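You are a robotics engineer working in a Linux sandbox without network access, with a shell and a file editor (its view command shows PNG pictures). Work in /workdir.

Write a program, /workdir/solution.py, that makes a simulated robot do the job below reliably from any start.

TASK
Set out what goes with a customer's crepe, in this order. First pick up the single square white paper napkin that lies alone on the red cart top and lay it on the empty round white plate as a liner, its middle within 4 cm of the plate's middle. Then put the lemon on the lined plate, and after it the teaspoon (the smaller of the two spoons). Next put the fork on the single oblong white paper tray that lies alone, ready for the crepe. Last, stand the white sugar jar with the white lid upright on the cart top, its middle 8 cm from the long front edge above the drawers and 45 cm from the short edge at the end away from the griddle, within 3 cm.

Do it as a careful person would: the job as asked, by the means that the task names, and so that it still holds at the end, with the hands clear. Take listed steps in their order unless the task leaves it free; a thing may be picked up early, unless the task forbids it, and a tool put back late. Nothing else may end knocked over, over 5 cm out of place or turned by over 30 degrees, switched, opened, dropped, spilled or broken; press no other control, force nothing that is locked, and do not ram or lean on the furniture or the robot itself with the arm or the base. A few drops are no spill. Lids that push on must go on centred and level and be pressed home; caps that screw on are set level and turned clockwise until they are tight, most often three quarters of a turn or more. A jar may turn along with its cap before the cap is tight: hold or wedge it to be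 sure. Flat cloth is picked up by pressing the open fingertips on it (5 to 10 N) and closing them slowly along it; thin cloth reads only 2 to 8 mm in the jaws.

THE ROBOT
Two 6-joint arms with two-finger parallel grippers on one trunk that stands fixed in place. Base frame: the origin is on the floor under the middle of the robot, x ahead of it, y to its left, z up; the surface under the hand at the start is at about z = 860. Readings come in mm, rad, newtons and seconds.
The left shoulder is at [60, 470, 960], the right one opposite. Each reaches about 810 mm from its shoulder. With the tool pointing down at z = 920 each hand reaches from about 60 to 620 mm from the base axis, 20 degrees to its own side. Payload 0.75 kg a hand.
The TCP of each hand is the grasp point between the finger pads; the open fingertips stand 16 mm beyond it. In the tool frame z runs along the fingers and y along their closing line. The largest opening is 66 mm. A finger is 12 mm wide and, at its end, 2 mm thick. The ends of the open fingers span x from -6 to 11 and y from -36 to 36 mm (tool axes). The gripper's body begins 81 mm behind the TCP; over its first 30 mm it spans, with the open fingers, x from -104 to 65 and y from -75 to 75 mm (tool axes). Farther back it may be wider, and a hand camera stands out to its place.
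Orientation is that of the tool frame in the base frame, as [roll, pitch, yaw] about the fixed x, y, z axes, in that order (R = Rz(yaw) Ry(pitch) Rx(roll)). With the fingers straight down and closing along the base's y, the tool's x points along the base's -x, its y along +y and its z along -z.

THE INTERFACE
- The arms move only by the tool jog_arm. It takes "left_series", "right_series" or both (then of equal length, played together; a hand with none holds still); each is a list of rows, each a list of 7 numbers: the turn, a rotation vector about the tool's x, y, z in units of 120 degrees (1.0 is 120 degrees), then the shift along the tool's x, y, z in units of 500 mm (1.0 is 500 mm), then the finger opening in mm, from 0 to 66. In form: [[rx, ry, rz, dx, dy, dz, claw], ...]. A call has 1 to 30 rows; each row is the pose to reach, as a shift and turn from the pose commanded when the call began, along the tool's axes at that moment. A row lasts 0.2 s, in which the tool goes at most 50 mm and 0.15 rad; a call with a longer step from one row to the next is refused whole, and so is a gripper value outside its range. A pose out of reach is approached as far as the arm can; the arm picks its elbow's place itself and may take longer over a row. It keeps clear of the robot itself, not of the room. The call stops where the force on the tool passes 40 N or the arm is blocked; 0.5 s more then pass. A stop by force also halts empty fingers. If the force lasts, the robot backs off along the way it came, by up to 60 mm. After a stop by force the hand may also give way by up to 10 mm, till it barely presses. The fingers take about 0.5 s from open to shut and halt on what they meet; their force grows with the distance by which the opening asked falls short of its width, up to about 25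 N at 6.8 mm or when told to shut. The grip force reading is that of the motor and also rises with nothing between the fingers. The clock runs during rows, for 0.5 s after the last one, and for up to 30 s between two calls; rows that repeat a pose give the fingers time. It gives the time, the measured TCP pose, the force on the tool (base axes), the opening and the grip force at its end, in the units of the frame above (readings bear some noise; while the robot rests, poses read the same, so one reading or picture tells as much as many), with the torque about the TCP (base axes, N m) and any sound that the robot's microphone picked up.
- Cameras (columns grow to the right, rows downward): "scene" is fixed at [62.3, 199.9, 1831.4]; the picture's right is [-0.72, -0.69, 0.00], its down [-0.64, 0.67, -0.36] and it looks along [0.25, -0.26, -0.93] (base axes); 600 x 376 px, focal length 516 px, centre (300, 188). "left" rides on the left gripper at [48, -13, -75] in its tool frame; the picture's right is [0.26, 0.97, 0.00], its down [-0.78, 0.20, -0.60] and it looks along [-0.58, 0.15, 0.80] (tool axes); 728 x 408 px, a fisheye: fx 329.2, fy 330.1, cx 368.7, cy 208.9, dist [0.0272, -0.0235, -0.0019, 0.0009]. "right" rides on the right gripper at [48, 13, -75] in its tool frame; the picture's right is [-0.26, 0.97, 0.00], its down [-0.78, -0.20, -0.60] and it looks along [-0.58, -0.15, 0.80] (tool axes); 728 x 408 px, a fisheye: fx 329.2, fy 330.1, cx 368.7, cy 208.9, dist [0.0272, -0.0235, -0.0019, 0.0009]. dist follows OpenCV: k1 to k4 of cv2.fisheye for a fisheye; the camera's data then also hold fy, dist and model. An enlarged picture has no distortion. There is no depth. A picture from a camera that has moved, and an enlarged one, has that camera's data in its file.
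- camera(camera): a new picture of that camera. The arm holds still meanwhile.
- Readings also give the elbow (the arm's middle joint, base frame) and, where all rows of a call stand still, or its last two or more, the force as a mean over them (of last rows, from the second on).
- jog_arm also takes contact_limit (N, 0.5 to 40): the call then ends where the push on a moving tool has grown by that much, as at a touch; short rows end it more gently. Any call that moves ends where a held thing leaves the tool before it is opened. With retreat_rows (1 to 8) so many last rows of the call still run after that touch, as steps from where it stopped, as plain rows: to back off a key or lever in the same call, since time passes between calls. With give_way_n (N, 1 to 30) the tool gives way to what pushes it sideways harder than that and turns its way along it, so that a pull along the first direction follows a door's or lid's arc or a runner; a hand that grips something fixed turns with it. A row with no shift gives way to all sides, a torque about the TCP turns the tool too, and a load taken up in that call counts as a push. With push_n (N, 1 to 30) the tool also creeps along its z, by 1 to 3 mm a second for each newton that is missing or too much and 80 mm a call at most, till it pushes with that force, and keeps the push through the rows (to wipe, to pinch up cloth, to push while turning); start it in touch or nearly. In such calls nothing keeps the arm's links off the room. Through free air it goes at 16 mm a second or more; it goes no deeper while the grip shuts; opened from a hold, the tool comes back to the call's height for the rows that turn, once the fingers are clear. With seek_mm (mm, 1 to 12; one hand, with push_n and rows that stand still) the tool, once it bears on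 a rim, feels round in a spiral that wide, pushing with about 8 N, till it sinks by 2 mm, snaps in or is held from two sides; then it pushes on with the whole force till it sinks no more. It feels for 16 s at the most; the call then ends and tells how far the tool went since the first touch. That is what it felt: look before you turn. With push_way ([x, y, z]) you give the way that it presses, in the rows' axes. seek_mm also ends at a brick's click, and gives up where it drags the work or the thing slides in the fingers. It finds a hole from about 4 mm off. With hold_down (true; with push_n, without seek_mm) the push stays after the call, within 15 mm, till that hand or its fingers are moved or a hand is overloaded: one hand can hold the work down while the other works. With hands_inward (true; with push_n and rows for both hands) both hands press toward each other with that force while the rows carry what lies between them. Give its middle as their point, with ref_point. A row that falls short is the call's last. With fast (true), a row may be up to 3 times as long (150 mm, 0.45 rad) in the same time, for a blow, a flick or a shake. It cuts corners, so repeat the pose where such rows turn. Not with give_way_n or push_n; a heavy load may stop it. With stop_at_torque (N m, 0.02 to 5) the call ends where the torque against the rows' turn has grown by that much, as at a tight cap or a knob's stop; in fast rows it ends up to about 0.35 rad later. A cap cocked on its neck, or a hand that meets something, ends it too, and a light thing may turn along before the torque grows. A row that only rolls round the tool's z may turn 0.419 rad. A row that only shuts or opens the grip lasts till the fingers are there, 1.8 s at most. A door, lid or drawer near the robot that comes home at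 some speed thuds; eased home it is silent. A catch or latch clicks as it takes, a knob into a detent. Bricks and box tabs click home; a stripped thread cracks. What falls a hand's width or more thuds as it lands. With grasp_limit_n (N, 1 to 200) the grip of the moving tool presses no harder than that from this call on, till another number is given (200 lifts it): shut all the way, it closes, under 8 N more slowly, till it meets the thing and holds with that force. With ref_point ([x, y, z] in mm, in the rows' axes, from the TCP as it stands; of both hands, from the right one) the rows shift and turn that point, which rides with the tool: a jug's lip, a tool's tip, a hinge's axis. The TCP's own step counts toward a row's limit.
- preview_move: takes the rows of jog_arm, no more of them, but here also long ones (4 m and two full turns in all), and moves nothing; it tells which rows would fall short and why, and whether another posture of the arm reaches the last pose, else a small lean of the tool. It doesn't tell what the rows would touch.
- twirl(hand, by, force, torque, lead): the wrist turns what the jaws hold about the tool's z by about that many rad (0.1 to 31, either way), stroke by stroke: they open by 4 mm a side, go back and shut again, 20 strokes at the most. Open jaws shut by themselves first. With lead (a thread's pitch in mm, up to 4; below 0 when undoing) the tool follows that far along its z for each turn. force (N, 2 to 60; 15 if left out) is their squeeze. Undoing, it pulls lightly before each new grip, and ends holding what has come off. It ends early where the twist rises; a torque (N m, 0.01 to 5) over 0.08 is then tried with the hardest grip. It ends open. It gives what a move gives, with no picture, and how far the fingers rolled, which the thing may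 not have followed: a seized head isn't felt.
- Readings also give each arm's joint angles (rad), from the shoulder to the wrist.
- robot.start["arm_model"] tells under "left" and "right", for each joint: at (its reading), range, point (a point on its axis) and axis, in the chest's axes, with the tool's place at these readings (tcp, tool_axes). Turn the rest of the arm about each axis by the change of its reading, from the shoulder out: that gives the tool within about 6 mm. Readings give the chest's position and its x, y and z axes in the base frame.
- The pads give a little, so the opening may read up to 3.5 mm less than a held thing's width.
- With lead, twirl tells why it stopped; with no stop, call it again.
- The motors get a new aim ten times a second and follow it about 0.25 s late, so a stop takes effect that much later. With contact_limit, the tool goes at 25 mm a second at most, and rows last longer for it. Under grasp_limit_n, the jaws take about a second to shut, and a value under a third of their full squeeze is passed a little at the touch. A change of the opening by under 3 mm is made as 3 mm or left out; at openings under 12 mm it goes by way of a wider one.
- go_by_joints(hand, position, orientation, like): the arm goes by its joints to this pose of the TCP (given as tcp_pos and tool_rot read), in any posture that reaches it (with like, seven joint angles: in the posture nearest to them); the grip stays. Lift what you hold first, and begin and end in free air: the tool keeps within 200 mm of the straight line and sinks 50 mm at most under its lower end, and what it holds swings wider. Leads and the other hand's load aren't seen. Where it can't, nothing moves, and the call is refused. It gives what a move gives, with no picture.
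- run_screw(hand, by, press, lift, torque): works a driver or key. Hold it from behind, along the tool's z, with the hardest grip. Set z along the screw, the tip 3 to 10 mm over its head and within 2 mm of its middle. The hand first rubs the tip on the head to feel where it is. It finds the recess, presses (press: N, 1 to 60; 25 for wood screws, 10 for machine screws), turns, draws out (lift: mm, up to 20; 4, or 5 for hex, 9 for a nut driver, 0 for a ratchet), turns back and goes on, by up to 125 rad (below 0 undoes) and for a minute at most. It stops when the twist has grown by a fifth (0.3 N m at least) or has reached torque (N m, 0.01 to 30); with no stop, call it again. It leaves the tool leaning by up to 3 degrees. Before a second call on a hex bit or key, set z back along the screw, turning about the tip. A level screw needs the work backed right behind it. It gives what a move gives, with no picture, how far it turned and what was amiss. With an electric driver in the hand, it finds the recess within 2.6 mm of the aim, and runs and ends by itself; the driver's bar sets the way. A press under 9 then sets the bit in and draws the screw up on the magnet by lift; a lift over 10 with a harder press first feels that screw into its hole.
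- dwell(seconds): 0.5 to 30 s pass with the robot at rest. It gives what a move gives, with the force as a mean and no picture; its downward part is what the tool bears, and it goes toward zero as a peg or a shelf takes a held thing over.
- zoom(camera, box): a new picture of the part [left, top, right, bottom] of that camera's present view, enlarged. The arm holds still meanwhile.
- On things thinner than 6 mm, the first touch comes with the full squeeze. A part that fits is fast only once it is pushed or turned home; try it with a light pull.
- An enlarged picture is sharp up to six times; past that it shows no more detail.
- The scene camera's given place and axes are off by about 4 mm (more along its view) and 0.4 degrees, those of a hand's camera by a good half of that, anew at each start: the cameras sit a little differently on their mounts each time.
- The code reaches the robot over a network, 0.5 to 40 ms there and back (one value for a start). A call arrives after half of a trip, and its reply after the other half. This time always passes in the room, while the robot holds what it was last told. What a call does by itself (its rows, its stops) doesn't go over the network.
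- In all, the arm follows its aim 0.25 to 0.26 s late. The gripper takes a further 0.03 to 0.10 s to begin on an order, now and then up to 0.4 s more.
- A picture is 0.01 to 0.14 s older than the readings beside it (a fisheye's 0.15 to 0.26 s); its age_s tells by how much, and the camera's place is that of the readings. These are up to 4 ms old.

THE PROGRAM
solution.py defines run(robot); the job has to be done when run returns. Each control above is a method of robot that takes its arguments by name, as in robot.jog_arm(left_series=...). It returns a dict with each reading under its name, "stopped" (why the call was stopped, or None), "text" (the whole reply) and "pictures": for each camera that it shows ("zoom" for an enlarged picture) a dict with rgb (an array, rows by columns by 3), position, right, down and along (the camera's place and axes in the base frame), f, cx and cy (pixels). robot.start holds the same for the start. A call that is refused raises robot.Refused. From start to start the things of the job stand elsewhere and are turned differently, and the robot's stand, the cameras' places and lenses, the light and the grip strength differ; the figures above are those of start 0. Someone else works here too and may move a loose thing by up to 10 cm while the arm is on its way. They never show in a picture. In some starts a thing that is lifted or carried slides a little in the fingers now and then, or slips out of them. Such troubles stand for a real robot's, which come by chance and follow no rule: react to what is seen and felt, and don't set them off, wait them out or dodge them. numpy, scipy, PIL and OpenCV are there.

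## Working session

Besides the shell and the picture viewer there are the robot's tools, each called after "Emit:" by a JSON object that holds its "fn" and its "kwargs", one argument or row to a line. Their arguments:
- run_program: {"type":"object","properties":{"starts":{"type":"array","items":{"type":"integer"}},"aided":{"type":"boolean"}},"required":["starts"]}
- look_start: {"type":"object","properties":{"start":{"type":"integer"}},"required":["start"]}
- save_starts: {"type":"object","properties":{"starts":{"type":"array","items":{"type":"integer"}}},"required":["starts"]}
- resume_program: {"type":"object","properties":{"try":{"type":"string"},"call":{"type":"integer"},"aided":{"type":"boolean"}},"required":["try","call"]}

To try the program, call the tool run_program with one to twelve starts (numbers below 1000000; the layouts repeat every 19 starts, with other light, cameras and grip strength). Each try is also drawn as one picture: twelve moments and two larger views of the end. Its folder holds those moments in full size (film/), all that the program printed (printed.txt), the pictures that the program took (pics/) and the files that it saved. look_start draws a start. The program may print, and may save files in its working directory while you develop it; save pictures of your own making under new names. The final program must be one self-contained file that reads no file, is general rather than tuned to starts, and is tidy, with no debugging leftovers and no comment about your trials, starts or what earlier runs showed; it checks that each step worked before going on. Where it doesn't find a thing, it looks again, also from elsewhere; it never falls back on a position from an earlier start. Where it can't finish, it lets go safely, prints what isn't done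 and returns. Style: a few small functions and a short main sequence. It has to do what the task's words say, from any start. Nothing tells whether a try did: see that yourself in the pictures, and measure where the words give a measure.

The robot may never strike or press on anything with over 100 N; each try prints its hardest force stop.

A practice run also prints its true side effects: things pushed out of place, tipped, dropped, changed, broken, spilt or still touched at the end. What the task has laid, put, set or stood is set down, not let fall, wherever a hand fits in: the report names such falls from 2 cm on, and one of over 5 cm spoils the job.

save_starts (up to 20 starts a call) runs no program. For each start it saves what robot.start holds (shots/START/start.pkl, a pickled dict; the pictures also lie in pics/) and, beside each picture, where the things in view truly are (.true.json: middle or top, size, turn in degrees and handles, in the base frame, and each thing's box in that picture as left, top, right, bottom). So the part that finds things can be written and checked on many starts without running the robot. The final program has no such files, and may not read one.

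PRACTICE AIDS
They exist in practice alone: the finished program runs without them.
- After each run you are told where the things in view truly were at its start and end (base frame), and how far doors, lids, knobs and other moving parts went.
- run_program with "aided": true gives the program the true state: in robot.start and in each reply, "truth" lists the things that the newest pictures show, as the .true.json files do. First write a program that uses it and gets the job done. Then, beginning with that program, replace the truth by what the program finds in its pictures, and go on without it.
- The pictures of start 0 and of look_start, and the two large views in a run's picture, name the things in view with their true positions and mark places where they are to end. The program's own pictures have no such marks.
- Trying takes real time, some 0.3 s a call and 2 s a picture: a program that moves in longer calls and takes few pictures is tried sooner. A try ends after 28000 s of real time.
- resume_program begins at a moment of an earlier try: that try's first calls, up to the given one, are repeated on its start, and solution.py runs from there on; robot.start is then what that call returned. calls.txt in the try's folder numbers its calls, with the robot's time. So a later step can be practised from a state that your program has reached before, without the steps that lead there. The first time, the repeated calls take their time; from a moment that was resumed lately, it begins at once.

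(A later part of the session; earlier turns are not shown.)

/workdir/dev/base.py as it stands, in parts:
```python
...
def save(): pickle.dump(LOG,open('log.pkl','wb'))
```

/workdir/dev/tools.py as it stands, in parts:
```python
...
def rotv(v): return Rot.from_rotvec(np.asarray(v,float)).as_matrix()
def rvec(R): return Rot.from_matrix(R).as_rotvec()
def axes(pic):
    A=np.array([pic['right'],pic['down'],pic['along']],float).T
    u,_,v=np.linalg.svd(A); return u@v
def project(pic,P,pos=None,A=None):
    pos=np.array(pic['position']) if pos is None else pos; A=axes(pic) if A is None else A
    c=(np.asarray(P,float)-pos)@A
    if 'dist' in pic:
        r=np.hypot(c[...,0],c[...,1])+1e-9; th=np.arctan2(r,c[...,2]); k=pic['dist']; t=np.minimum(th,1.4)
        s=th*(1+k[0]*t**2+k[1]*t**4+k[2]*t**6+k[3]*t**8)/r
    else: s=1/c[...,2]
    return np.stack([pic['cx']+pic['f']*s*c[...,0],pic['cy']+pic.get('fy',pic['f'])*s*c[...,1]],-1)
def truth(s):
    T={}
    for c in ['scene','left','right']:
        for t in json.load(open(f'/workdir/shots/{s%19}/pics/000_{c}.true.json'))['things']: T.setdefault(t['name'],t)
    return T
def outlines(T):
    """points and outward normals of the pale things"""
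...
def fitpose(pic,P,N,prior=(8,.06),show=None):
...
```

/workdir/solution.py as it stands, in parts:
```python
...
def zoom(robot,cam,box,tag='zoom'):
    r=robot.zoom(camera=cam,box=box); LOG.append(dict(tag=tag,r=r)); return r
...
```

Emit:
{"fn": "run_program", "kwargs": {
  "starts": [0,19]
}}

```text
start 0: the program ran to its end; ended at 77 s after 71 calls; force stops 0; side effects: none; picture: runs/003_start0/film.png
truly, at the start (base frame, mm): paper napkin middle [290.0, 230.0, 860.0], its own corners [[227.0, 288.0, 860.0], [232.0, 167.0, 860.0], [353.0, 172.0, 860.0], [348.0, 293.0, 860.0]], 100% lying open; side plate middle [480.0, 210.0, 870.0], turned -90.0 degrees; lemon middle [432.0, -5.0, 888.0], turned -95.0 degrees; teaspoon middle [554.0, 20.0, 867.0], turned -67.0 degrees; fork middle [370.0, 0.0, 871.0], turned -90.0 degrees; paper tray middle [270.0, 0.0, 864.0], turned 0.0 degrees; sugar jar middle [450.0, -150.0, 928.0], turned -90.0 degrees; cart front strip top [320.0, 490.0, 860.0], turned -90.0 degrees; white sugar lid middle [450.0, -150.0, 994.0], turned -90.0 degrees; cart locker drawer middle [451.0, -228.0, 737.0], slid to 0.0 (shut 0.0, open 475.0)
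truly, at the end (base frame, mm): paper napkin middle [290.0, 230.0, 860.0], its own corners [[227.0, 288.0, 860.0], [232.0, 167.0, 860.0], [353.0, 172.0, 860.0], [348.0, 293.0, 860.0]], 100% lying open; side plate middle [480.0, 210.0, 870.0], turned -90.0 degrees; lemon middle [432.0, -5.0, 888.0], turned -95.0 degrees; teaspoon middle [554.0, 20.0, 867.0], turned -67.0 degrees; fork middle [370.0, 0.0, 871.0], turned -90.0 degrees; paper tray middle [270.0, 0.0, 864.0], turned 0.0 degrees; sugar jar middle [450.0, -150.0, 928.0], turned -90.0 degrees; cart front strip top [320.0, 490.0, 860.0], turned -90.0 degrees; white sugar lid middle [450.0, -150.0, 994.0], turned -90.0 degrees; cart locker drawer middle [451.0, -228.0, 737.0], slid to 0.0 (shut 0.0, open 475.0); crepe middle [620.0, -300.0, 866.0], its own corners [[534.0, -214.0, 866.0], [533.0, -387.0, 866.0], [707.0, -387.0, 866.0], [695.0, -199.0, 866.0]], 100% lying open; crepe platter middle [620.0, -300.0, 869.0], turned -90.0 degrees; sponge middle [520.0, -540.0, 876.0]
truly, parts that move: cart locker drawer slides from 0 (shut) to 475 (open) mm: 0 at the start, 0 to 0 on the way, 0 at the end
9.7 10.3  3.4] w 65.9 None t 54.7 q [ 48.  27.  96. -61.  26.  81.] []
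{'position': array([409.3, 110.8, 920. ]), 'right': array([ 0.122 ,  0.974 , -0.1911]), 'down': array([0.1233, 0.1762, 0.9766]), 'along': array([ 0.9849, -0.1428, -0.0986]), 'f': 461.6, 'cx': 580.6, 'cy': 530.2, 'age_s': 0.218, 'rgb': (728, 728, 3)}
left cmd [ 420  130 1050] off [  0.2   2.1 -16. ] rot [1.2 0.8 0.3] F [-0.2  0.6 -8.8] w 65.9 None t 56.4 q [ 49.  11.  85. -17.  62.  37.] []
left cmd [  40  230 1120] off [ 0.2 -0.9 -5.4] rot [ 0.9 -1.1  0.1] F [ 0.1 -0.7 -8.2] w 65.9 None t 59.3 q [ 96. -21. 101.  -1. 101.   9.] []
right cmd [ 250 -100 1080] off [-2.2 -2.6  1.9] rot [ 0.5 -0.3  0.7] F [ -8.2 -14.7 -10.9] w 65.9 None t 62.6 q [63. 10. 72.  0. 97. 62.] []
right cmd [ 270  -50 1000] off [-1.5 -2.7  3.1] rot [0.  0.  0.1] F [ -7.1 -16.5  -5.1] w 65.9 None t 64.0 q [63. 22. 71.  0. 87. 63.] []
right cmd [ 250 -200 1060] off [ 1.1  3.7 -3.4] rot [-0.   0.2 -0. ] F [ 7.1 12.4  3.5] w 65.9 None t 65.9 q [55. -5. 96.  0. 89. 15.] []
right cmd [ 250 -200 1060] off [-0.2  0.  -1.4] rot [-0.3  0.2 -0. ] F [6.7 9.5 6.3] w 65.9 None t 68.0 q [ 47. -22. 117.  14.  60. -32.] []
right cmd [ 300 -200 1040] off [-2.1 -1.   6.2] rot [ 0.8 -0.6  0.5] F [ 1.5 -0.1  7.4] w 65.9 None t 69.5 q [ 28. -20. 128.  56.  49. -83.] []
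right cmd [ 300 -200 1000] off [0.4 0.3 6. ] rot [ 0.6 -0.9  0.3] F [1.3 3.2 6.2] w 65.9 None t 71.0 q [  21.  -10.  144.  101.   58. -134.] []
right cmd [ 380 -260  960] off [-4.3 -0.4  2.4] rot [0.9 0.3 0.4] F [-10.2   1.2   3.9] w 65.9 None t 72.3 q [   6.    6.  143.  109.   69. -150.] []
right cmd [ 280 -200  960] off [2.2 0.8 1.9] rot [0.5 0.4 0.1] F [11.1  2.4 -8.7] w 65.9 None t 73.7 q [  22.    1.  151.  114.   67. -154.] []
right cmd [ 280 -200  960] off [3.4 0.8 2. ] rot [1.5 1.9 0.2] F [  9.5   7.  -12. ] w 65.9 None t 75.4 q [  48.   -7.  161.  175.   54. -175.] []
right cmd [ 280 -200  960] off [3.3 0.7 1.9] rot [ 2.1  1.3 40.4] F [  9.1   6.4 -11.1] w 65.9 None t 76.1 q [  48.   -7.  161.  175.   54. -175.] ['right hand out of reach, approached as far as the arm can: row 1 (row 1: joint 4, 6 at its end (1 is at the shoulder); short by 2.0 mm and 0.122 rad)']
right cmd [ 330 -150  960] off [-47.  -49.2   1.8] rot [ 2.2  1.1 51.9] F [ 7.2  3.5 -8.1] w 65.9 None t 76.8 q [  48.   -7.  161.  175.   54. -175.] ['right hand out of reach, approached as far as the arm can: row 1 (row 1: joint 4, 6 at its end (1 is at the shoulder); short by 36.0 mm and 0.105 rad)']

start 19: the program ran to its end; ended at 77 s after 71 calls; force stops 0; side effects: none; picture: runs/003_start19/film.png
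truly, at the start (base frame, mm): paper napkin middle [290.0, 230.0, 860.0], its own corners [[227.0, 288.0, 860.0], [232.0, 167.0, 860.0], [353.0, 172.0, 860.0], [348.0, 293.0, 860.0]], 100% lying open; side plate middle [480.0, 210.0, 870.0], turned -90.0 degrees; lemon middle [432.0, -5.0, 888.0], turned -95.0 degrees; teaspoon middle [554.0, 20.0, 867.0], turned -67.0 degrees; fork middle [370.0, 0.0, 871.0], turned -90.0 degrees; paper tray middle [270.0, 0.0, 864.0], turned 0.0 degrees; sugar jar middle [450.0, -150.0, 928.0], turned -90.0 degrees; cart front strip top [320.0, 490.0, 860.0], turned -90.0 degrees; white sugar lid middle [450.0, -150.0, 994.0], turned -90.0 degrees; crepe griddle plug middle [510.0, 493.0, 978.0], turned -180.0 degrees
truly, at the end (base frame, mm): paper napkin middle [290.0, 230.0, 860.0], its own corners [[227.0, 288.0, 860.0], [232.0, 167.0, 860.0], [353.0, 172.0, 860.0], [348.0, 293.0, 860.0]], 100% lying open; side plate middle [480.0, 210.0, 870.0], turned -90.0 degrees; lemon middle [432.0, -5.0, 888.0], turned -95.0 degrees; teaspoon middle [554.0, 20.0, 867.0], turned -67.0 degrees; fork middle [370.0, 0.0, 871.0], turned -90.0 degrees; paper tray middle [270.0, 0.0, 864.0], turned 0.0 degrees; sugar jar middle [450.0, -150.0, 928.0], turned -90.0 degrees; cart front strip top [320.0, 490.0, 860.0], turned -90.0 degrees; white sugar lid middle [450.0, -150.0, 994.0], turned -90.0 degrees; crepe middle [620.0, -300.0, 866.0], its own corners [[534.0, -214.0, 866.0], [533.0, -387.0, 866.0], [707.0, -387.0, 866.0], [695.0, -199.0, 866.0]], 100% lying open; crepe platter middle [620.0, -300.0, 869.0], turned -90.0 degrees; sponge middle [520.0, -540.0, 876.0]
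 9.8   3.4] w 66.0 None t 55.0 q [ 48.  27.  95. -61.  26.  80.] []
{'position': array([412.1, 109.7, 919.3]), 'right': array([ 0.1205,  0.9742, -0.1906]), 'down': array([0.1249, 0.1756, 0.9765]), 'along': array([ 0.9848, -0.1415, -0.1004]), 'f': 461.6, 'cx': 580.6, 'cy': 530.2, 'age_s': 0.201, 'rgb': (728, 728, 3)}
left cmd [ 420  130 1050] off [  2.9   2.1 -14.3] rot [1.3 1.2 0.2] F [ 0.3  1.5 -8.9] w 66.0 None t 56.8 q [ 49.  12.  84. -17.  63.  36.] []
left cmd [  40  230 1120] off [-0.1 -1.5 -4.7] rot [ 1.2 -0.9  0. ] F [ 1.6 -2.7 -8.6] w 66.0 None t 59.7 q [ 95. -20. 100.  -1. 101.   9.] []
right cmd [ 250 -100 1080] off [-1.9 -0.8  2.5] rot [ 0.5 -0.1  0.6] F [ -7.8 -14.8 -10. ] w 66.0 None t 63.0 q [63. 11. 72.  0. 97. 62.] []
right cmd [ 270  -50 1000] off [ 1.5 -4.   1.9] rot [-0.1  0.2  0.3] F [ -7.7 -15.7  -3.5] w 66.0 None t 64.3 q [63. 22. 71.  0. 87. 63.] []
right cmd [ 250 -200 1060] off [ 1.   4.6 -3.1] rot [-0.   0.2 -0.1] F [ 7.2 13.5  2.7] w 66.0 None t 66.3 q [55. -5. 96.  0. 89. 15.] []
right cmd [ 250 -200 1060] off [ 1.2  0.3 -1. ] rot [0.  0.2 0.2] F [7.6 8.5 7.3] w 66.0 None t 68.4 q [ 47. -22. 117.  15.  60. -32.] []
right cmd [ 300 -200 1040] off [-1.5  0.8  6. ] rot [ 0.8 -0.6  0.4] F [2.  0.4 6.3] w 66.0 None t 69.9 q [ 28. -19. 128.  56.  49. -82.] []
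right cmd [ 300 -200 1000] off [-0.8  0.8  5.7] rot [ 0.8 -0.6  0.3] F [1.4 2.8 5.9] w 66.0 None t 71.4 q [  21.  -10.  144.  101.   58. -134.] []
right cmd [ 380 -260  960] off [-4.6  3.6  1. ] rot [0.7 0.2 0.1] F [-11.3   1.    4.6] w 66.0 None t 72.8 q [   7.    7.  143.  110.   68. -151.] []
right cmd [ 280 -200  960] off [ 0.5  1.3 -0.8] rot [0.5 0.6 0. ] F [11.   2.1 -8.4] w 66.0 None t 74.1 q [  22.    1.  152.  115.   67. -155.] []
right cmd [ 280 -200  960] off [3.1 0.8 1.4] rot [1.5 2.  0.2] F [  9.    5.8 -11.3] w 66.0 None t 75.8 q [  48.   -7.  161.  175.   54. -175.] []
right cmd [ 280 -200  960] off [3.  0.7 1.2] rot [ 2.2  1.4 40.4] F [  9.5   6.  -12.2] w 66.0 None t 76.6 q [  48.   -7.  161.  175.   54. -175.] ['right hand out of reach, approached as far as the arm can: row 1 (row 1: joint 4, 6 at its end (1 is at the shoulder); short by 3.0 mm and 0.122 rad)']
right cmd [ 330 -150  960] off [-47.1 -49.4   1.2] rot [ 2.3  1.3 51.7] F [ 4.5  2.5 -7.5] w 66.0 None t 77.3 q [  48.   -7.  161.  175.   54. -175.] ['right hand out of reach, approached as far as the arm can: row 1 (row 1: joint 4, 6 at its end (1 is at the shoulder); short by 35.0 mm and 0.105 rad)']
```

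```bash
cd /workdir; ls runs/003_start0 | tr '\n' ' '; head -23 runs/003_start0/printed.txt | cut -c1-130; cat > tmp/f2.py <<'E'
import sys; sys.path.insert(0,'/workdir/dev')
from tools import *
np.set_printoptions(precision=1,suppress=True,linewidth=200)
for s in (0,19):
  P,N,I=outlines(truth(s))
  for i,e in enumerate(pickle.load(open(f'runs/003_start{s}/log.pkl','rb'))):
    if e['tag']!='cal': continue
    pic=e['r']['pictures'][e['side']]
    ps,x,ok,rr,sd=fitpose(pic,P,N,show=f'tmp/fit_{i}.png')
    if sd[:3].max()<2.5: print(e['side'][0],i,e['cp'],x[:3],np.degrees(x[3:]),'tool',e['R'].T@x[:3],np.degrees(e['R'].T@x[3:]),np.bincount(I[ok]),'%.1f'%sd[:3].max())
E
python3 tmp/f2.py; ls runs/003_start0/pics | grep zoom.png
```

```text
calls.txt film film.png log.pkl pics printed.txt solution.py left cmd [  40  230 1120] off [-2.  -1.1 -4.7] rot [ 1.  -0.9  0.1] F [ 0.2 -3.7 -4.4] w 65.9 None t 3.3 q [ 96. -21. 100.  -1. 10
right cmd [  40 -230 1120] off [-1.4  3.4 -1.3] rot [ 0.1 -0.8 -0.4] F [ 0.1 10.7  6.7] w 65.9 None t 6.6 q [ 96. -21. 100.  -1. 1
left cmd [ 250  230 1060] off [-4.7  4.   1.5] rot [ 0.1 -0.2 -0.5] F [-7.1  9.  -5.4] w 65.9 None t 9.9 q [ 52. -11. 102.  -0.  8
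left cmd [290 230 980] off [-1.6  0.2  5.3] rot [-0.5 -0.8 -0.2] F [ 0.1 -1.7  6.2] w 65.9 None t 11.2 q [ 47.  -4. 109.  -0.  74.
left cmd [290 230 920] off [ 0.5 -1.1  7.6] rot [-0.5 -0.8 -0.2] F [ 0.9 -1.5  6.2] w 65.9 None t 12.4 q [ 46.   0. 116.  -0.  63.
left cmd [290 230 980] off [-1.   0.7 -7.2] rot [0.9 0.6 0. ] F [ 2.  -4.1 -5.4] w 65.9 None t 14.5 q [ 46.  -2. 109.  -0.  74.   
left cmd [290 230 980] off [-0.8  0.9 -5.1] rot [0.8 0.6 0.3] F [ 3.2 -4.2 -3.2] w 65.9 None t 16.6 q [ 46.  -2. 109.  -0.  74. -4
left cmd [290 230 980] off [-0.6  0.3 -4.3] rot [ 0.5  0.6 -0.3] F [ 4.3 -4.6 -2.8] w 65.9 None t 21.1 q [ 46.  -2. 109.   0.  74.
left cmd [ 370   80 1000] off [0.1 2.1 2.6] rot [-0.2  0.   0.4] F [-12.9  17.7  -7.5] w 65.9 None t 25.6 q [ 51.  29.  60.   0.  
left cmd [370  60 930] off [0.7 0.1 5.8] rot [-0.4 -0.2 -0. ] F [ 2.  -2.4  5.8] w 65.9 None t 26.7 q [ 53.  34.  64.   0.  82. -3
left cmd [ 370   60 1000] off [-0.1  0.8 -6.4] rot [ 0.6  0.3 -0.4] F [-7.7 10.5 -8.4] w 65.9 None t 29.1 q [53. 34. 53. -0. 94. 1
left cmd [ 400  200 1000] off [ 1.2 -1.8 -9.4] rot [0.8 1.3 0.1] F [ 15.2 -11.8   3.3] w 65.9 None t 30.6 q [38. 17. 81.  0. 84. -
left cmd [ 400  200 1000] off [ 1.8 -0.6 -6.6] rot [ 0.5  1.1 -0.1] F [ 12.  -11.5   2.4] w 65.9 None t 32.7 q [ 43.   8.  94. -12
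left cmd [480 210 950] off [-1.4 -0.3  1.7] rot [-0.3 -0.1 -0.2] F [-16.9   9.8  -5.5] w 65.9 None t 34.0 q [32. 28. 70.  0. 81. 3
left cmd [ 440  120 1020] off [  1.4  -0.6 -10.8] rot [1.1 1.2 0.5] F [ 13.  -11.2   2.2] w 65.9 None t 36.3 q [43. 11. 91. -3. 45
left cmd [500  70 980] off [-4.9  2.   0.9] rot [ 0.2  0.4 -0. ] F [-12.9  12.6  -1.3] w 65.9 None t 37.6 q [43. 23. 82. -3. 35.  
left cmd [540 100 980] off [-1.5  1.1  1.6] rot [-0.2  0.2  0. ] F [-12.6  17.4  -4. ] w 65.9 None t 39.5 q [ 46.  33.  66. -34.  
left cmd [ 480  210 1000] off [ 2.1 -3.8 -9.1] rot [0.5 1.1 0.4] F [ 12.5 -12.1   1.2] w 65.9 None t 41.0 q [ 42.  11.  98. -36.  
left cmd [ 400  200 1000] off [-0.3  0.7  3.7] rot [-0.3 -0.1  0.4] F [-13.8  10.1  -5.2] w 65.9 None t 43.7 q [38. 15. 81.  0. 84
left cmd [ 250  230 1060] off [ 2.8 -2.2 -2.5] rot [0.1 0.2 0. ] F [  9.6 -10.7   4. ] w 65.9 None t 45.6 q [ 51.  -9. 101.   0.  
left cmd [ 500  130 1000] off [-1.7  0.4  0.8] rot [ 0.2  0.  -0. ] F [-24.7  12.9  -8.3] w 65.9 None t 49.7 q [ 30.  39.  45.  22
left cmd [ 420  130 1000] off [ 1.8 -1.8 -8.9] rot [ 0.5  0.9 -0.1] F [ 10.7 -11.1  -0.8] w 65.9 None t 53.2 q [ 52.   9. 100. -33
left cmd [500  95 905] off [-3.3  2.5  1.1] rot [0.1 0.2 0.2] F [-9.7 10.3  3.4] w 65.9 None t 54.7 q [ 48.  27.  96. -61.  26.  8
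l 1 [ 250.  230. 1060.] [-1.4  1.5  4.6] [-1.7  2.7  2.7] tool [ 1.4  1.5 -4.6] [ 1.7  2.7 -2.7] [80  0 48 36] 0.8
l 2 [290. 230. 980.] [-1.6  1.5  3.8] [-1.8  2.5  3.5] tool [ 1.5  1.4 -3.8] [ 1.7  2.4 -3.5] [70  0 40 19] 0.6
l 3 [290. 230. 920.] [-1.1  1.4  4.2] [-1.8  2.3  4. ] tool [ 1.   1.4 -4.2] [ 1.7  2.3 -4.1] [67  0 31 14] 0.4
l 4 [290. 230. 980.] [-0.4  1.5  1. ] [-1.9  2.2  3.8] tool [ 1.3  0.8 -1. ] [ 3.   0.2 -3.8] [57  9 39 10] 0.4
l 5 [290. 230. 980.] [0.4 0.7 3. ] [-2.   2.1  3.6] tool [ 0.8  0.3 -3. ] [ 2.1 -2.1 -3.6] [57  8 36 48] 0.4
l 6 [290. 230. 980.] [-2.   0.6  3. ] [-1.7  2.4  3.3] tool [ 1.3  1.7 -3. ] [ 0.1  3.  -3.2] [50  0 37] 0.7
l 7 [ 370.   80. 1000.] [1.5 3.4 2.4] [-2.6  2.   3. ] tool [ 3.3  1.5 -2.4] [ 2.  -2.6 -3. ] [37 18  0 35] 0.7
l 8 [370.  60. 930.] [1.4 2.9 3.9] [-2.4  2.3  2.7] tool [ 2.9  1.4 -4. ] [ 2.3 -2.4 -2.7] [25 11  0 21] 0.7
l 9 [ 370.   60. 1000.] [1.2 2.9 4.3] [-2.   2.3  2.5] tool [ 1.   3.  -4.2] [ 3.   0.5 -2.5] [62 45  0 23] 0.6
l 10 [ 400.  200. 1000.] [1.4 1.9 2.9] [-2.4  1.9  3. ] tool [ 0.2  2.3 -2.9] [ 3.1 -0.1 -2.9] [77 36  6 32] 0.3
l 11 [ 400.  200. 1000.] [1.2 3.7 3.1] [-2.9  3.3  3.3] tool [-2.   3.7 -2.6] [ 1.9  3.3 -3.9] [74  4  3] 0.6
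l 13 [ 440.  120. 1020.] [0.9 6.9 4.1] [-3.1  3.   3.3] tool [ 0.9  5.9 -5.4] [ 1.9  0.3 -5.2] [44 30] 1.5
l 14 [500.  70. 980.] [-2.1  5.2  4.9] [-2.7  2.6  3.8] tool [ 0.7  2.6 -7. ] [ 0.5  0.2 -5.3] [23 42] 1.0
l 15 [540. 100. 980.] [-4.6  3.4  0.3] [-3.   1.5  3.2] tool [ 3.3  3.4 -3.2] [ 0.2  1.5 -4.3] [35 26] 1.6
l 17 [ 400.  200. 1000.] [1.5 3.2 2.4] [-2.6  1.8  3. ] tool [ 0.9  3.5 -2.4] [ 3.1 -0.2 -3. ] [77 36  4 35] 0.3
l 18 [ 250.  230. 1060.] [0.9 1.4 4. ] [-1.8  2.6  2.8] tool [-0.8  1.4 -4. ] [ 1.8  2.6 -2.8] [81  0 48 36] 0.8
r 21 [ 250. -100. 1080.] [-3.6  1.6  8. ] [0.1 0.9 0. ] tool [ 3.6  1.7 -8. ] [-0.1  0.9 -0. ] [ 5 45 48 44] 0.9
r 22 [ 270.  -50. 1000.] [-4.   1.4  6. ] [ 0.2  0.5 -0.2] tool [ 4.   1.4 -6. ] [-0.2  0.5  0.2] [ 1 42 29 36] 0.6
r 23 [ 250. -200. 1060.] [-3.2  3.4  8.9] [ 0.3  0.7 -0.2] tool [ 0.3  4.7 -8.8] [-0.7  0.4  0.2] [54 49  5 19] 0.9
r 24 [ 250. -200. 1060.] [-2.7 -1.   9.5] [ 0.3  0.6 -0.3] tool [-3.1  2.4 -9.2] [-0.5 -0.1  0.6] [90 51 37 46] 0.6
r 25 [ 300. -200. 1040.] [ 2.3 -4.7  8. ] [ 0.5  0.4 -0.2] tool [-3.7 -3.1 -8.3] [-0.1 -0.4  0.5] [90 30 48 26] 1.1
l 1 [ 250.  230. 1060.] [-1.2  2.5  0.4] [-2.   2.4  2.7] tool [ 1.2  2.5 -0.4] [ 2.   2.4 -2.7] [90 15 48 36] 0.6
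l 2 [290. 230. 980.] [-0.6  1.   0.9] [-1.8  2.2  3.6] tool [ 0.5  1.  -0.9] [ 1.8  2.2 -3.6] [70  0 37 19] 0.6
l 3 [290. 230. 920.] [0.2 0.8 0.5] [-1.8  2.1  4.2] tool [-0.2  0.8 -0.5] [ 1.8  2.1 -4.3] [68  0 31 13] 0.3
l 4 [290. 230. 980.] [ 0.2  0.3 -1.2] [-2.   1.9  3.8] tool [0.  0.3 1.2] [ 2.8 -0.1 -3.7] [58  7 38 10] 0.4
l 5 [290. 230. 980.] [-0.2 -0.7 -0.4] [-2.1  2.1  3.7] tool [-0.7 -0.2  0.4] [ 2.1 -2.2 -3.6] [55  2 36 48] 0.3
l 6 [290. 230. 980.] [-1.3  1.4 -0.3] [-1.8  2.2  3.5] tool [0.3 1.9 0.3] [ 0.2  2.9 -3.5] [51  0 36] 0.6
l 7 [ 370.   80. 1000.] [ 1.5  1.4 -1.1] [-2.4  2.1  2.7] tool [1.4 1.5 1.1] [ 2.2 -2.4 -2.7] [36 13  0 35] 0.7
l 8 [370.  60. 930.] [0.4 1.2 0.3] [-2.5  2.1  2.7] tool [ 1.2  0.4 -0.3] [ 2.1 -2.5 -2.8] [25  7  0 21] 0.7
l 9 [ 370.   60. 1000.] [ 1.7  1.5 -0.2] [-1.9  2.2  2.8] tool [-0.4  2.2  0.2] [ 2.9  0.5 -2.7] [63 50  0 23] 0.5
l 10 [ 400.  200. 1000.] [ 1.8  0.5 -0.4] [-2.5  1.7  3.1] tool [-1.1  1.5  0.4] [ 3.  -0.3 -3.1] [74 37  4 30] 0.3
l 11 [ 400.  200. 1000.] [3.1 3.5 0.2] [-2.9  3.2  3.5] tool [-3.   3.5  0.7] [ 1.8  3.3 -4.1] [76  3  3] 0.7
l 13 [ 440.  120. 1020.] [4.2 4.4 2.8] [-3.3  3.3  3.4] tool [-1.9  6.1 -2.2] [ 2.   0.4 -5.4] [43 30] 1.7
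l 14 [500.  70. 980.] [1.7 3.5 1.8] [-3.   2.5  3.7] tool [-0.4  3.7 -2. ] [ 0.7 -0.1 -5.3] [23 41] 1.0
l 15 [540. 100. 980.] [-0.2  3.4 -1.6] [-3.2  1.8  3.3] tool [1.2 3.4 1.1] [ 0.4  1.8 -4.6] [34 29] 1.5
l 17 [ 400.  200. 1000.] [ 2.4  2.2 -1.3] [-2.5  1.7  3.2] tool [-0.4  3.2  1.3] [ 2.9 -0.3 -3.2] [74 37  4 35] 0.3
l 18 [ 250.  230. 1060.] [0.2 2.6 0.2] [-2.1  2.3  2.8] tool [-0.2  2.6 -0.2] [ 2.1  2.3 -2.8] [90 12 48 36] 0.6
r 21 [ 250. -100. 1080.] [-2.1  2.   2.1] [ 0.2  0.8 -0.3] tool [ 2.1  2.1 -2.1] [-0.2  0.8  0.3] [21 48 48 44] 0.8
r 22 [ 270.  -50. 1000.] [-2.6  2.  -0.8] [ 0.2  0.3 -0.6] tool [2.5 2.  0.8] [-0.2  0.3  0.6] [ 4 38 27 35] 0.6
r 23 [ 250. -200. 1060.] [-2.1  3.5  2.2] [ 0.5  0.7 -0.5] tool [-0.6  4.1 -2.2] [-0.9  0.3  0.5] [56 48 10 20] 0.8
r 24 [ 250. -200. 1060.] [-1.6  3.   4.1] [ 0.4  0.8 -0.3] tool [-4.1  2.4 -2.5] [-0.6 -0.2  0.7] [90 50 48 48] 0.6
r 25 [ 300. -200. 1040.] [3.5 1.3 4.8] [ 0.5  0.7 -0.1] tool [-4.9 -3.3 -1.4] [-0.4 -0.4  0.7] [90 28 48 24] 1.1
052_zoom.png
072_zoom.png
082_zoom.png
```

```bash
cd /workdir/runs/003_start0; ls pics | tail -32 | grep png | tr '\n' ' '; python3 - <<'E'
from PIL import Image
a=Image.open('pics/052_zoom.png').rotate(180); b=Image.open('pics/072_zoom.png').rotate(180)
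M=Image.new('RGB',(1456,728)); M.paste(a,(0,0)); M.paste(b,(728,0)); M.save('/workdir/tmp/a.png')
E
```

```text
051_left.png 052_zoom.png 057_right.png 059_right.png 062_right.png 064_right.png 066_right.png 069_right.png 071_right.png 072_zoom.png 074_right.png 076_right.png 079_right.png 081_right.png 082_zoom.png 083_scene.png 
```

View /workdir/tmp/a.png

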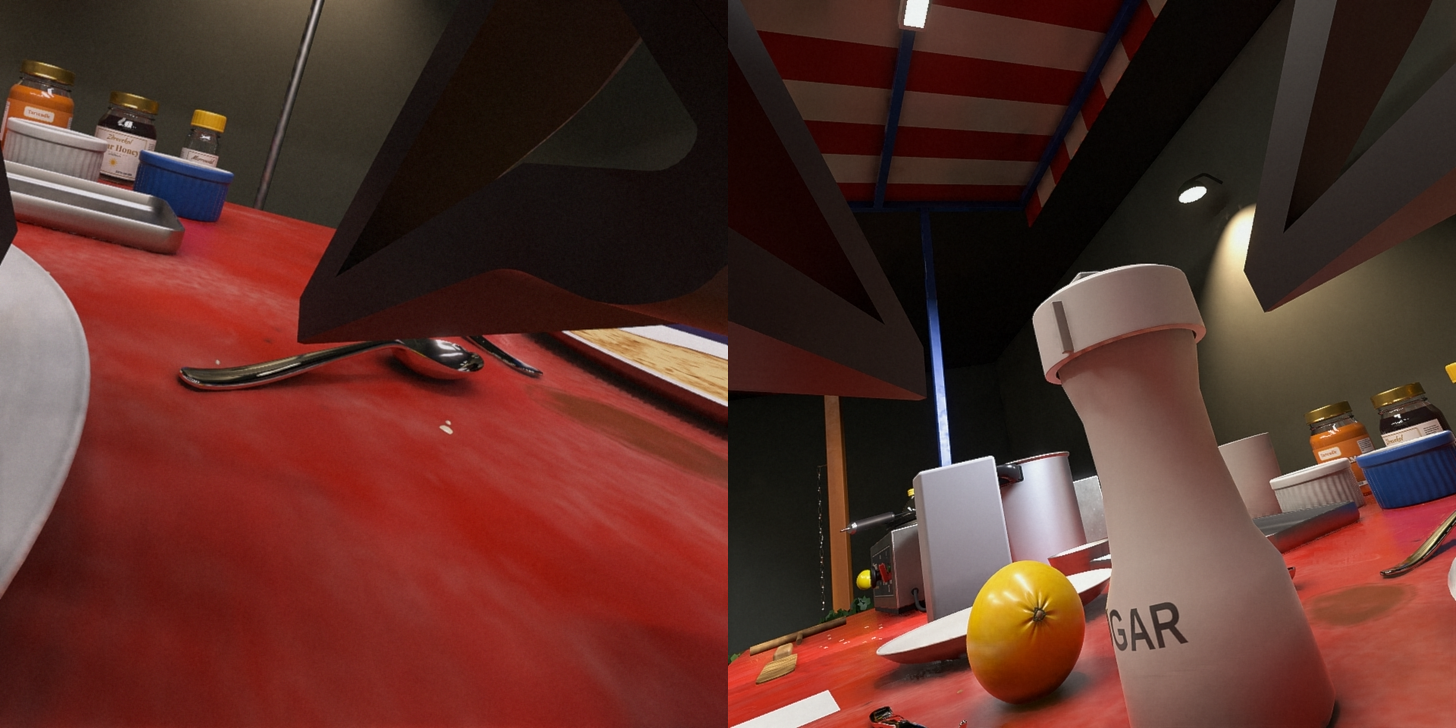

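```bash
cd /workdir; cat >> dev/tools.py <<'E'
def planeview(pic,origin,eu,ev,nu,nv,res,pose=None):
    u,v=np.meshgrid(np.arange(nu)-nu/2,np.arange(nv)-nv/2)
    P=np.asarray(origin,float)+res*(u[...,None]*np.asarray(eu,float)+v[...,None]*np.asarray(ev,float))
    q=project(pic,P,*(pose or (None,None))).astype(np.float32)
    return cv2.remap(pic['rgb'],q[...,0],q[...,1],cv2.INTER_LINEAR)
def grid(im,step):
    im=im.copy(); h,w=im.shape[:2]
    for k in range(-40,40):
        for x in (int(w/2+k*step),):
            if 0<=x<w: im[::3,x]=(0,255,0) if k else (0,255,255)
        for y in (int(h/2+k*step),):
            if 0<=y<h: im[y,::3]=(0,255,0) if k else (0,255,255)
    return im
E
cat > tmp/f3.py <<'E'
import sys; sys.path.insert(0,'/workdir/dev')
from tools import *
np.set_printoptions(precision=1,suppress=True,linewidth=200)
LOG=pickle.load(open(f'runs/003_start0/log.pkl','rb'))
z=[i for i,e in enumerate(LOG) if e['tag']=='zoom']
def corr(e,pic,dp,dr):
    R=rotv(np.radians(dr)); return e['p']+dp+R@(pic['position']-e['p']),R@axes(pic)
e=LOG[z[1]-1]; pic=LOG[z[1]]['r']['pictures']['zoom']; ps=corr(e,pic,[0,-2,8],[.5,.5,-.2])
d=np.array([450,-150,0])-ps[0]*[1,1,0]; d/=np.linalg.norm(d)
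a=grid(planeview(pic,[450,-150,940],[d[1],-d[0],0],[0,0,-1],400,640,.25,ps),40)
e=LOG[z[0]-1]; pic=LOG[z[0]]['r']['pictures']['zoom']; ps=corr(e,pic,[-2,4,3],[-2.8,2.2,3.5])
y=np.radians(-67); b=grid(planeview(pic,[554,20,860],[np.cos(y),np.sin(y),0],[0,0,-1],700,320,.25,ps),40)
e=LOG[8]; pic=e['r']['pictures']['left']; ps=corr(e,pic,[1.4,2.9,3.9],[-2.4,2.3,2.7])
c=grid(planeview(pic,[370,0,868],[0,-1,0],[-1,0,0],700,320,1/3,ps),30)
cv2.imwrite('tmp/a.png',np.hstack([a,np.vstack([b,c])])[...,::-1])
E
python3 tmp/f3.py
cat >> dev/tools.py <<'E'
def fk(model,q):
    R=np.eye(3); t=np.zeros(3)
    for a,p,d in zip(model['axis'],model['point'],np.asarray(q)-model['at']):
        Q=rotv(np.array(a)*d); t=t+R@(np.array(p)-Q@p); R=R@Q
    return R@model['tcp']+t+[0,0,959.8],R@np.array(model['tool_axes']).T
E
cat > tmp/f4.py <<'E'
import sys; sys.path.insert(0,'/workdir/dev')
from tools import *
np.set_printoptions(precision=1,suppress=True,linewidth=200)
for s in (0,19):
  P,N,I=outlines(truth(s)); M=pickle.load(open(f'shots/{s}/start.pkl','rb'))['arm_model']['left']; D=[]
  for i,e in enumerate(pickle.load(open(f'runs/003_start{s}/log.pkl','rb'))):
    if e['tag']!='cal' or e['side']!='left': continue
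    pic=e['r']['pictures'][e['side']]
    ps,x,ok,rr,sd=fitpose(pic,P,N)
    if sd[:3].max()<2.5: D.append((e,pic,ps,sd))
  if s==0:
    for e,pic,ps,sd in D[:4]:
      p,R=fk(M,e['q']); print('fk',p-e['p'],np.degrees(rvec(R@e['R'].T)),'cam',e['R'].T@(pic['position']-e['p']))
  def res(x,show=False):
    out=[]
    for e,pic,ps,sd in D:
      dq=np.insert(x[:6],2,0); p0,R0=fk(M,e['q']); p1,R1=fk(M,e['q']+dq); Q=R1@R0.T
      pos=e['p']+p1-p0+Q@(pic['position']-e['p'])+R1@x[6:9]+x[12:15]; A=Q@rotv(R0@x[9:12])@axes(pic)
      dp=(pos+A[:,2]*85)-(ps[0]+ps[1][:,2]*85); dr=rvec(A@ps[1].T)
      out+=[*(dp/np.hypot(sd[:3],.7)),*(dr/np.hypot(sd[3:],.002))]
      if show: print(e['cp'],dp,np.degrees(dr),'tcp',p1-p0+x[12:15])
    return np.r_[out,x[:6]/.05,x[6:9]/3,x[9:12]/.005,x[12:15]/.1]
  x=least_squares(res,np.zeros(15),x_scale='jac').x; print(np.degrees(x[:6]),x[6:9],np.degrees(x[9:12]),x[12:]); res(x,s==0)
E
python3 tmp/f4.py
```

```text
fk [-0.2 -0.1 -0.5] [-0.1 -0.  -0.1] cam [ 47.6 -12.8 -74.7]
fk [-0.1 -0.  -0.4] [-0.  0. -0.] cam [ 47.2 -13.  -75.2]
fk [-0.2  0.  -0.3] [-0.   0.   0.1] cam [ 47.5 -12.8 -75.1]
fk [ 0.1 -0.6  0.3] [-0.1 -0.1 -0. ] cam [ 47.4 -12.5 -75.2]
[-1.6 -0.3  0.4  3.3 -0.2  1.1] [-0.7  0.3 -3.5] [-0.2  0.  -0. ] [ 0.   0.1 -0. ]
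[ 250.  230. 1060.] [-1.1 -1.5 -1.6] [-0.2 -0.1  0. ] tcp [-3.4 -1.1 -0.4]
[290. 230. 980.] [ 0.1 -0.7 -0.6] [-0.3 -0.2  0.1] tcp [-2.4 -0.4 -0.2]
[290. 230. 920.] [ 0.1 -0.  -0.8] [-0.1 -0.2  0.1] tcp [-1.8  0.2 -0. ]
[290. 230. 980.] [-0.7 -1.3  2.3] [-0.1 -0.1 -0.2] tcp [-2.4 -0.4 -0.1]
[290. 230. 980.] [-1.7 -1.3  0.4] [-0.2 -0.1  0. ] tcp [-2.4 -0.4 -0.1]
[290. 230. 980.] [0.1 0.3 0.2] [-0.3  0.   0.4] tcp [-2.4 -0.4 -0.1]
[ 370.   80. 1000.] [ 0.6 -1.5  1.9] [ 0.5  0.3 -0.4] tcp [1.  2.  0.7]
[370.  60. 930.] [ 1.2 -0.8  0.4] [0.4 0.  0.5] tcp [1.5 2.3 0.8]
[ 370.   60. 1000.] [ 1.6 -0.2 -0.1] [ 0.1  0.2 -0.1] tcp [1.4 2.2 0.8]
[ 400.  200. 1000.] [-0.7 -0.2  0.9] [ 0.  -0.   0.1] tcp [-0.6  1.   0.5]
[ 400.  200. 1000.] [-2.4  0.3 -1.6] [ 0.4 -1.1  0.1] tcp [-1.2  2.9 -2. ]
[ 440.  120. 1020.] [ 1.5  0.3 -1. ] [ 0.4 -0.6 -0. ] tcp [ 2.9  5.5 -0.1]
[500.  70. 980.] [ 6.6  4.6 -1.6] [-0.1 -0.1 -0.4] tcp [5.2 7.9 0.3]
[540. 100. 980.] [ 5.9  6.1 -1.7] [ 0.1  0.9 -0.2] tcp [ 2.7  8.6 -4.5]
[ 400.  200. 1000.] [-1.  -1.6  1.4] [0.1 0.1 0. ] tcp [-0.7  1.   0.4]
[ 250.  230. 1060.] [-3.  -1.3 -1. ] [-0.1 -0.1 -0. ] tcp [-3.2 -0.9 -0.3]
[-1.4 -0.4  0.3  3.2 -0.1  1.4] [-1.7  0.8  1.1] [-0.2 -0.  -0. ] [ 0.   0.1 -0. ]
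```

View /workdir/tmp/a.png

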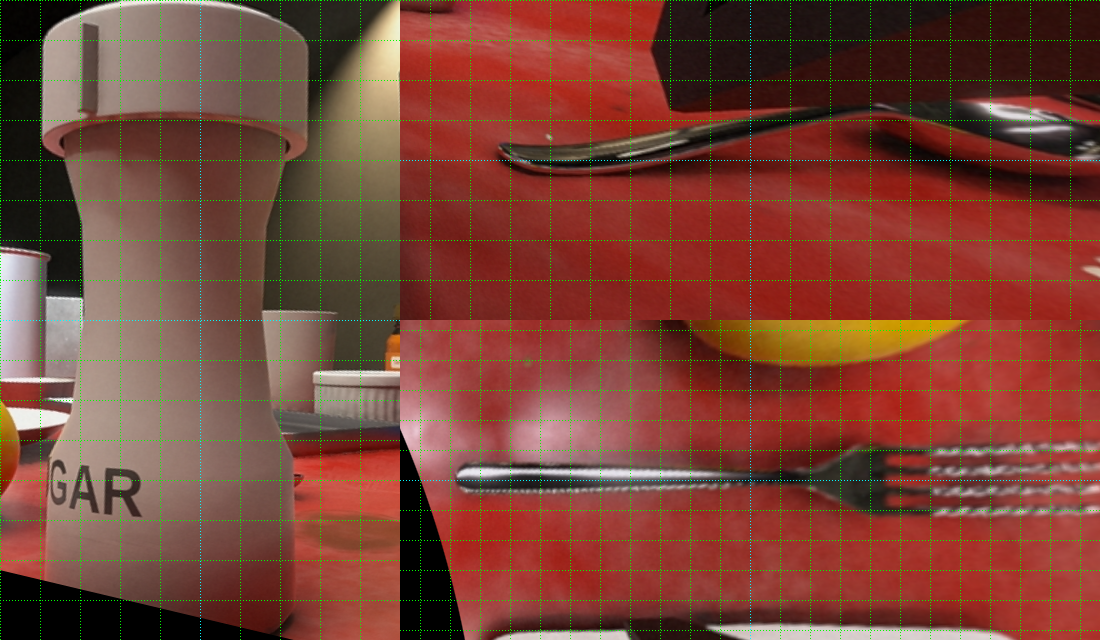

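```bash
cd /workdir; cat > dev/spy.py <<'E'

# ---- development only: log every call ----
import pickle as _pk, traceback as _tb, time as _tm
_LOG=[]; _OUT=open('trace.txt','w')
np.set_printoptions(precision=1,suppress=True,linewidth=200)
def note(*a): print(*a,file=_OUT,flush=True)
class _Spy:
    def __init__(s,robot): s._r=robot; s.start=robot.start; s.Refused=robot.Refused; s.n=0
    def __getattr__(s,name):
        def call(**kw):
            r=getattr(s._r,name)(**kw); s.n+=1; _LOG.append((name,kw,r))
            extra=[l[:230] for l in r['text'].split('\n') if not l.startswith(('time','left_','right_','chest','taken')) and 'allow a turn' not in l and 'f, cx' not in l]
            k=kw.get('hand') or ('left' if 'left_series' in kw else 'right' if 'right_series' in kw else None)
            opts={a:b for a,b in kw.items() if 'series' not in a and a not in('hand','like','orientation')}
            if k and k+'_tcp_pos' in r: note(s.n,'%.1f'%r['time'],k[0],name[:3],np.array(r[k+'_tcp_pos']),'F',np.array(r[k+'_force']),'w',r[k+'_gripper_width'],r[k+'_gripper_force'],'q',np.degrees(r[k+'_joint angles'])[[3,4,5,6]].round().astype(int),opts or '',extra or '')
            else: note(s.n,name,opts,extra or '')
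            return r
        return call
_run=run
def run(robot):
    try: _run(_Spy(robot))
    finally: _pk.dump((robot.start,_LOG),open('log.pkl','wb'))
E
cat > dev/base2.py <<'E'
import sys; sys.path.insert(0,'/workdir/dev')
from tools import *
def tool(yaw=0.,lean=0.,side=0.):
    return rotv([0,0,yaw])@rotv([0,-lean,0])@rotv([side,0,0])@np.diag([-1.,1,-1])
class Arm:
    def __init__(s,robot,side):
        s.robot,s.side=robot,side; s.read(robot.start); s.grip=66; s.cp,s.cR=s.p.copy(),s.R.copy(); s.dp=np.zeros(3); s.dR=np.eye(3)
    def read(s,r):
        s.r=r; k=s.side
        s.p=np.array(r[k+'_tcp_pos']); s.R=Rot.from_euler('xyz',r[k+'_tool_rot']).as_matrix()
        s.q=np.array(r[k+'_joint angles']); s.f=np.array(r[k+'_force']); s.w=r[k+'_gripper_width']
    def jog(s,p,R,grip=None,step=40.,turn=.12,hold=1,rows=1,**kw):
        g0=s.grip
        if grip is not None: s.grip=grip
        p=np.asarray(p,float)-s.dp; R=s.dR.T@R
        d=s.cR.T@(p-s.cp); w=rvec(s.cR.T@R)
        n=int(min(30-hold,max(rows,np.ceil(np.linalg.norm(d)/step),np.ceil(np.linalg.norm(w)/turn))))
        rr=[[*(w*min(i,n)/n/np.radians(120)),*(d*min(i,n)/n/500),g0+(s.grip-g0)*min(i,n)/n] for i in range(1,n+hold+1)]
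        r=s.robot.jog_arm(**{s.side+'_series':[[float(x) for x in row] for row in rr]},**kw)
        s.read(r); s.cp,s.cR=p,R
        note('     off',s.p-p,np.degrees(rvec(s.R@R.T)),'true',s.p+s.dp)
        if r['stopped']: s.cp=s.p.copy()
        return r
    def stay(s,grip=None,**kw): return s.jog(s.cp+s.dp,s.dR@s.cR,grip,**kw)
    def by(s,d,grip=None,**kw): return s.jog(s.cp+s.dp+d,s.dR@s.cR,grip,**kw)
    def look(s,T=None):
        pic=s.robot.camera(camera=s.side)['pictures'][s.side]
        if T:
            P,N,I=outlines(T); (pos,A),x,ok,rr,sd=fitpose(pic,P,N)
            s.dR=A@axes(pic).T; s.dp=pos+s.dR@(s.p-pic['position'])-s.p; note('   fit',s.dp,np.degrees(rvec(s.dR)),sd[:3])
        return pic
def mytruth(robot):
    T={t['name']:t for t in robot.start['truth']}
    return T
def zoom_at(robot,P,half):
    pic=robot.start['pictures']['scene']; u=project(pic,P); h=half*pic['f']/np.linalg.norm(pic['position']-np.array(P))
    return robot.zoom(camera='scene',box=[float(max(0,u[0]-h*1.6)),float(max(0,u[1]-h)),float(min(600,u[0]+h*1.6)),float(min(376,u[1]+h))])
E
cat > dev/e3.py <<'E'
def run(robot):
    L,Rr=Arm(robot,'left'),Arm(robot,'right'); T=mytruth(robot)
    Rr.jog([40,-230,1120],tool(1.5))
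    n=np.array(T['paper napkin']['centre']); pl=np.array(T['side plate']['centre'])
    L.jog(n+[0,0,120],tool(0)); L.look(T)
    L.jog(n+[0,0,50],tool(0)); L.look(T)
    L.jog(n+[0,0,30],tool(0),step=10)
    L.jog(n+[0,0,-5],tool(0),contact_limit=5); L.look()
    L.stay(0,rows=15,hold=3,push_n=7); L.look()
    L.by([0,0,30],step=10); L.look()
    L.by([0,0,60],step=15); L.look(); zoom_at(robot,n+[0,0,60],130)
    L.jog([*pl[:2],960],tool(0),step=25); L.look()
    L.jog([*pl[:2],915],tool(0),step=8); L.look()
    L.jog([*pl[:2],890],tool(0),step=8); L.look()
    L.jog([*pl[:2],865],tool(0),contact_limit=4); L.look()
    L.stay(66,rows=10,hold=2); L.look()
    L.by([0,0,100],step=15); L.look()
    L.jog([300,230,1080],tool(0)); L.look()
    L.jog([40,230,1120],tool(-1.5)); zoom_at(robot,pl,130)
    Rr.jog([300,-200,1120],tool(1.3,.5)); Rr.jog([330,-100,1150],tool(1.4,1.57)); zoom_at(robot,[330,-180,1150],130)
    Rr.jog([330,-100,1150],rotv([np.cos(1.4)*1.57,np.sin(1.4)*1.57,0])@tool(1.4,1.57)); zoom_at(robot,[330,-180,1150],130)
E
cat dev/base2.py dev/e3.py dev/spy.py > solution.py
```

```text
(no output)
```

Emit:
{"fn": "run_program", "kwargs": {
  "starts": [2],
  "aided": true
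}}

```text
start 2: the program ran to its end; ended at 48 s after 36 calls; force stops 0; side effects: none; picture: runs/004_start2/film.png
truly, at the start (base frame, mm): paper napkin middle [290.0, 280.0, 860.0], its own corners [[227.0, 338.0, 860.0], [232.0, 217.0, 860.0], [353.0, 222.0, 860.0], [348.0, 343.0, 860.0]], 100% lying open; side plate middle [480.0, 260.0, 870.0], turned -90.0 degrees; lemon middle [439.0, 98.0, 888.0], turned -102.0 degrees; teaspoon middle [558.0, 70.0, 867.0], turned 138.0 degrees; fork middle [370.0, 50.0, 871.0], turned -90.0 degrees; paper tray middle [270.0, 50.0, 864.0], turned 0.0 degrees; sugar jar middle [450.0, -100.0, 928.0], turned -90.0 degrees; cart front strip top [320.0, 540.0, 860.0], turned -90.0 degrees; white sugar lid middle [450.0, -100.0, 994.0], turned -90.0 degrees; crepe griddle plug middle [510.0, 543.0, 978.0], turned -180.0 degrees; steel ladle tray middle [715.0, 297.0, 868.0], turned -89.0 degrees; oil dish middle [680.0, 540.0, 875.0], turned -90.0 degrees
truly, at the end (base frame, mm): paper napkin middle [475.0, 233.0, 873.0], its own corners [[413.0, 270.0, 869.0], [425.0, 189.0, 877.0], [533.0, 184.0, 878.0], [530.0, 285.0, 871.0]], 75% lying open; side plate middle [480.0, 260.0, 870.0], turned -90.0 degrees; lemon middle [439.0, 98.0, 888.0], turned -102.0 degrees; teaspoon middle [558.0, 70.0, 867.0], turned 138.0 degrees; fork middle [370.0, 50.0, 871.0], turned -90.0 degrees; paper tray middle [270.0, 50.0, 864.0], turned 0.0 degrees; sugar jar middle [450.0, -100.0, 928.0], turned -90.0 degrees; cart front strip top [320.0, 540.0, 860.0], turned -90.0 degrees; white sugar lid middle [450.0, -100.0, 994.0], turned -90.0 degrees; crepe middle [620.0, -250.0, 866.0], its own corners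 [[534.0, -164.0, 866.0], [533.0, -337.0, 866.0], [707.0, -337.0, 866.0], [695.0, -149.0, 866.0]], 100% lying open; crepe platter middle [620.0, -250.0, 869.0], turned -90.0 degrees
```

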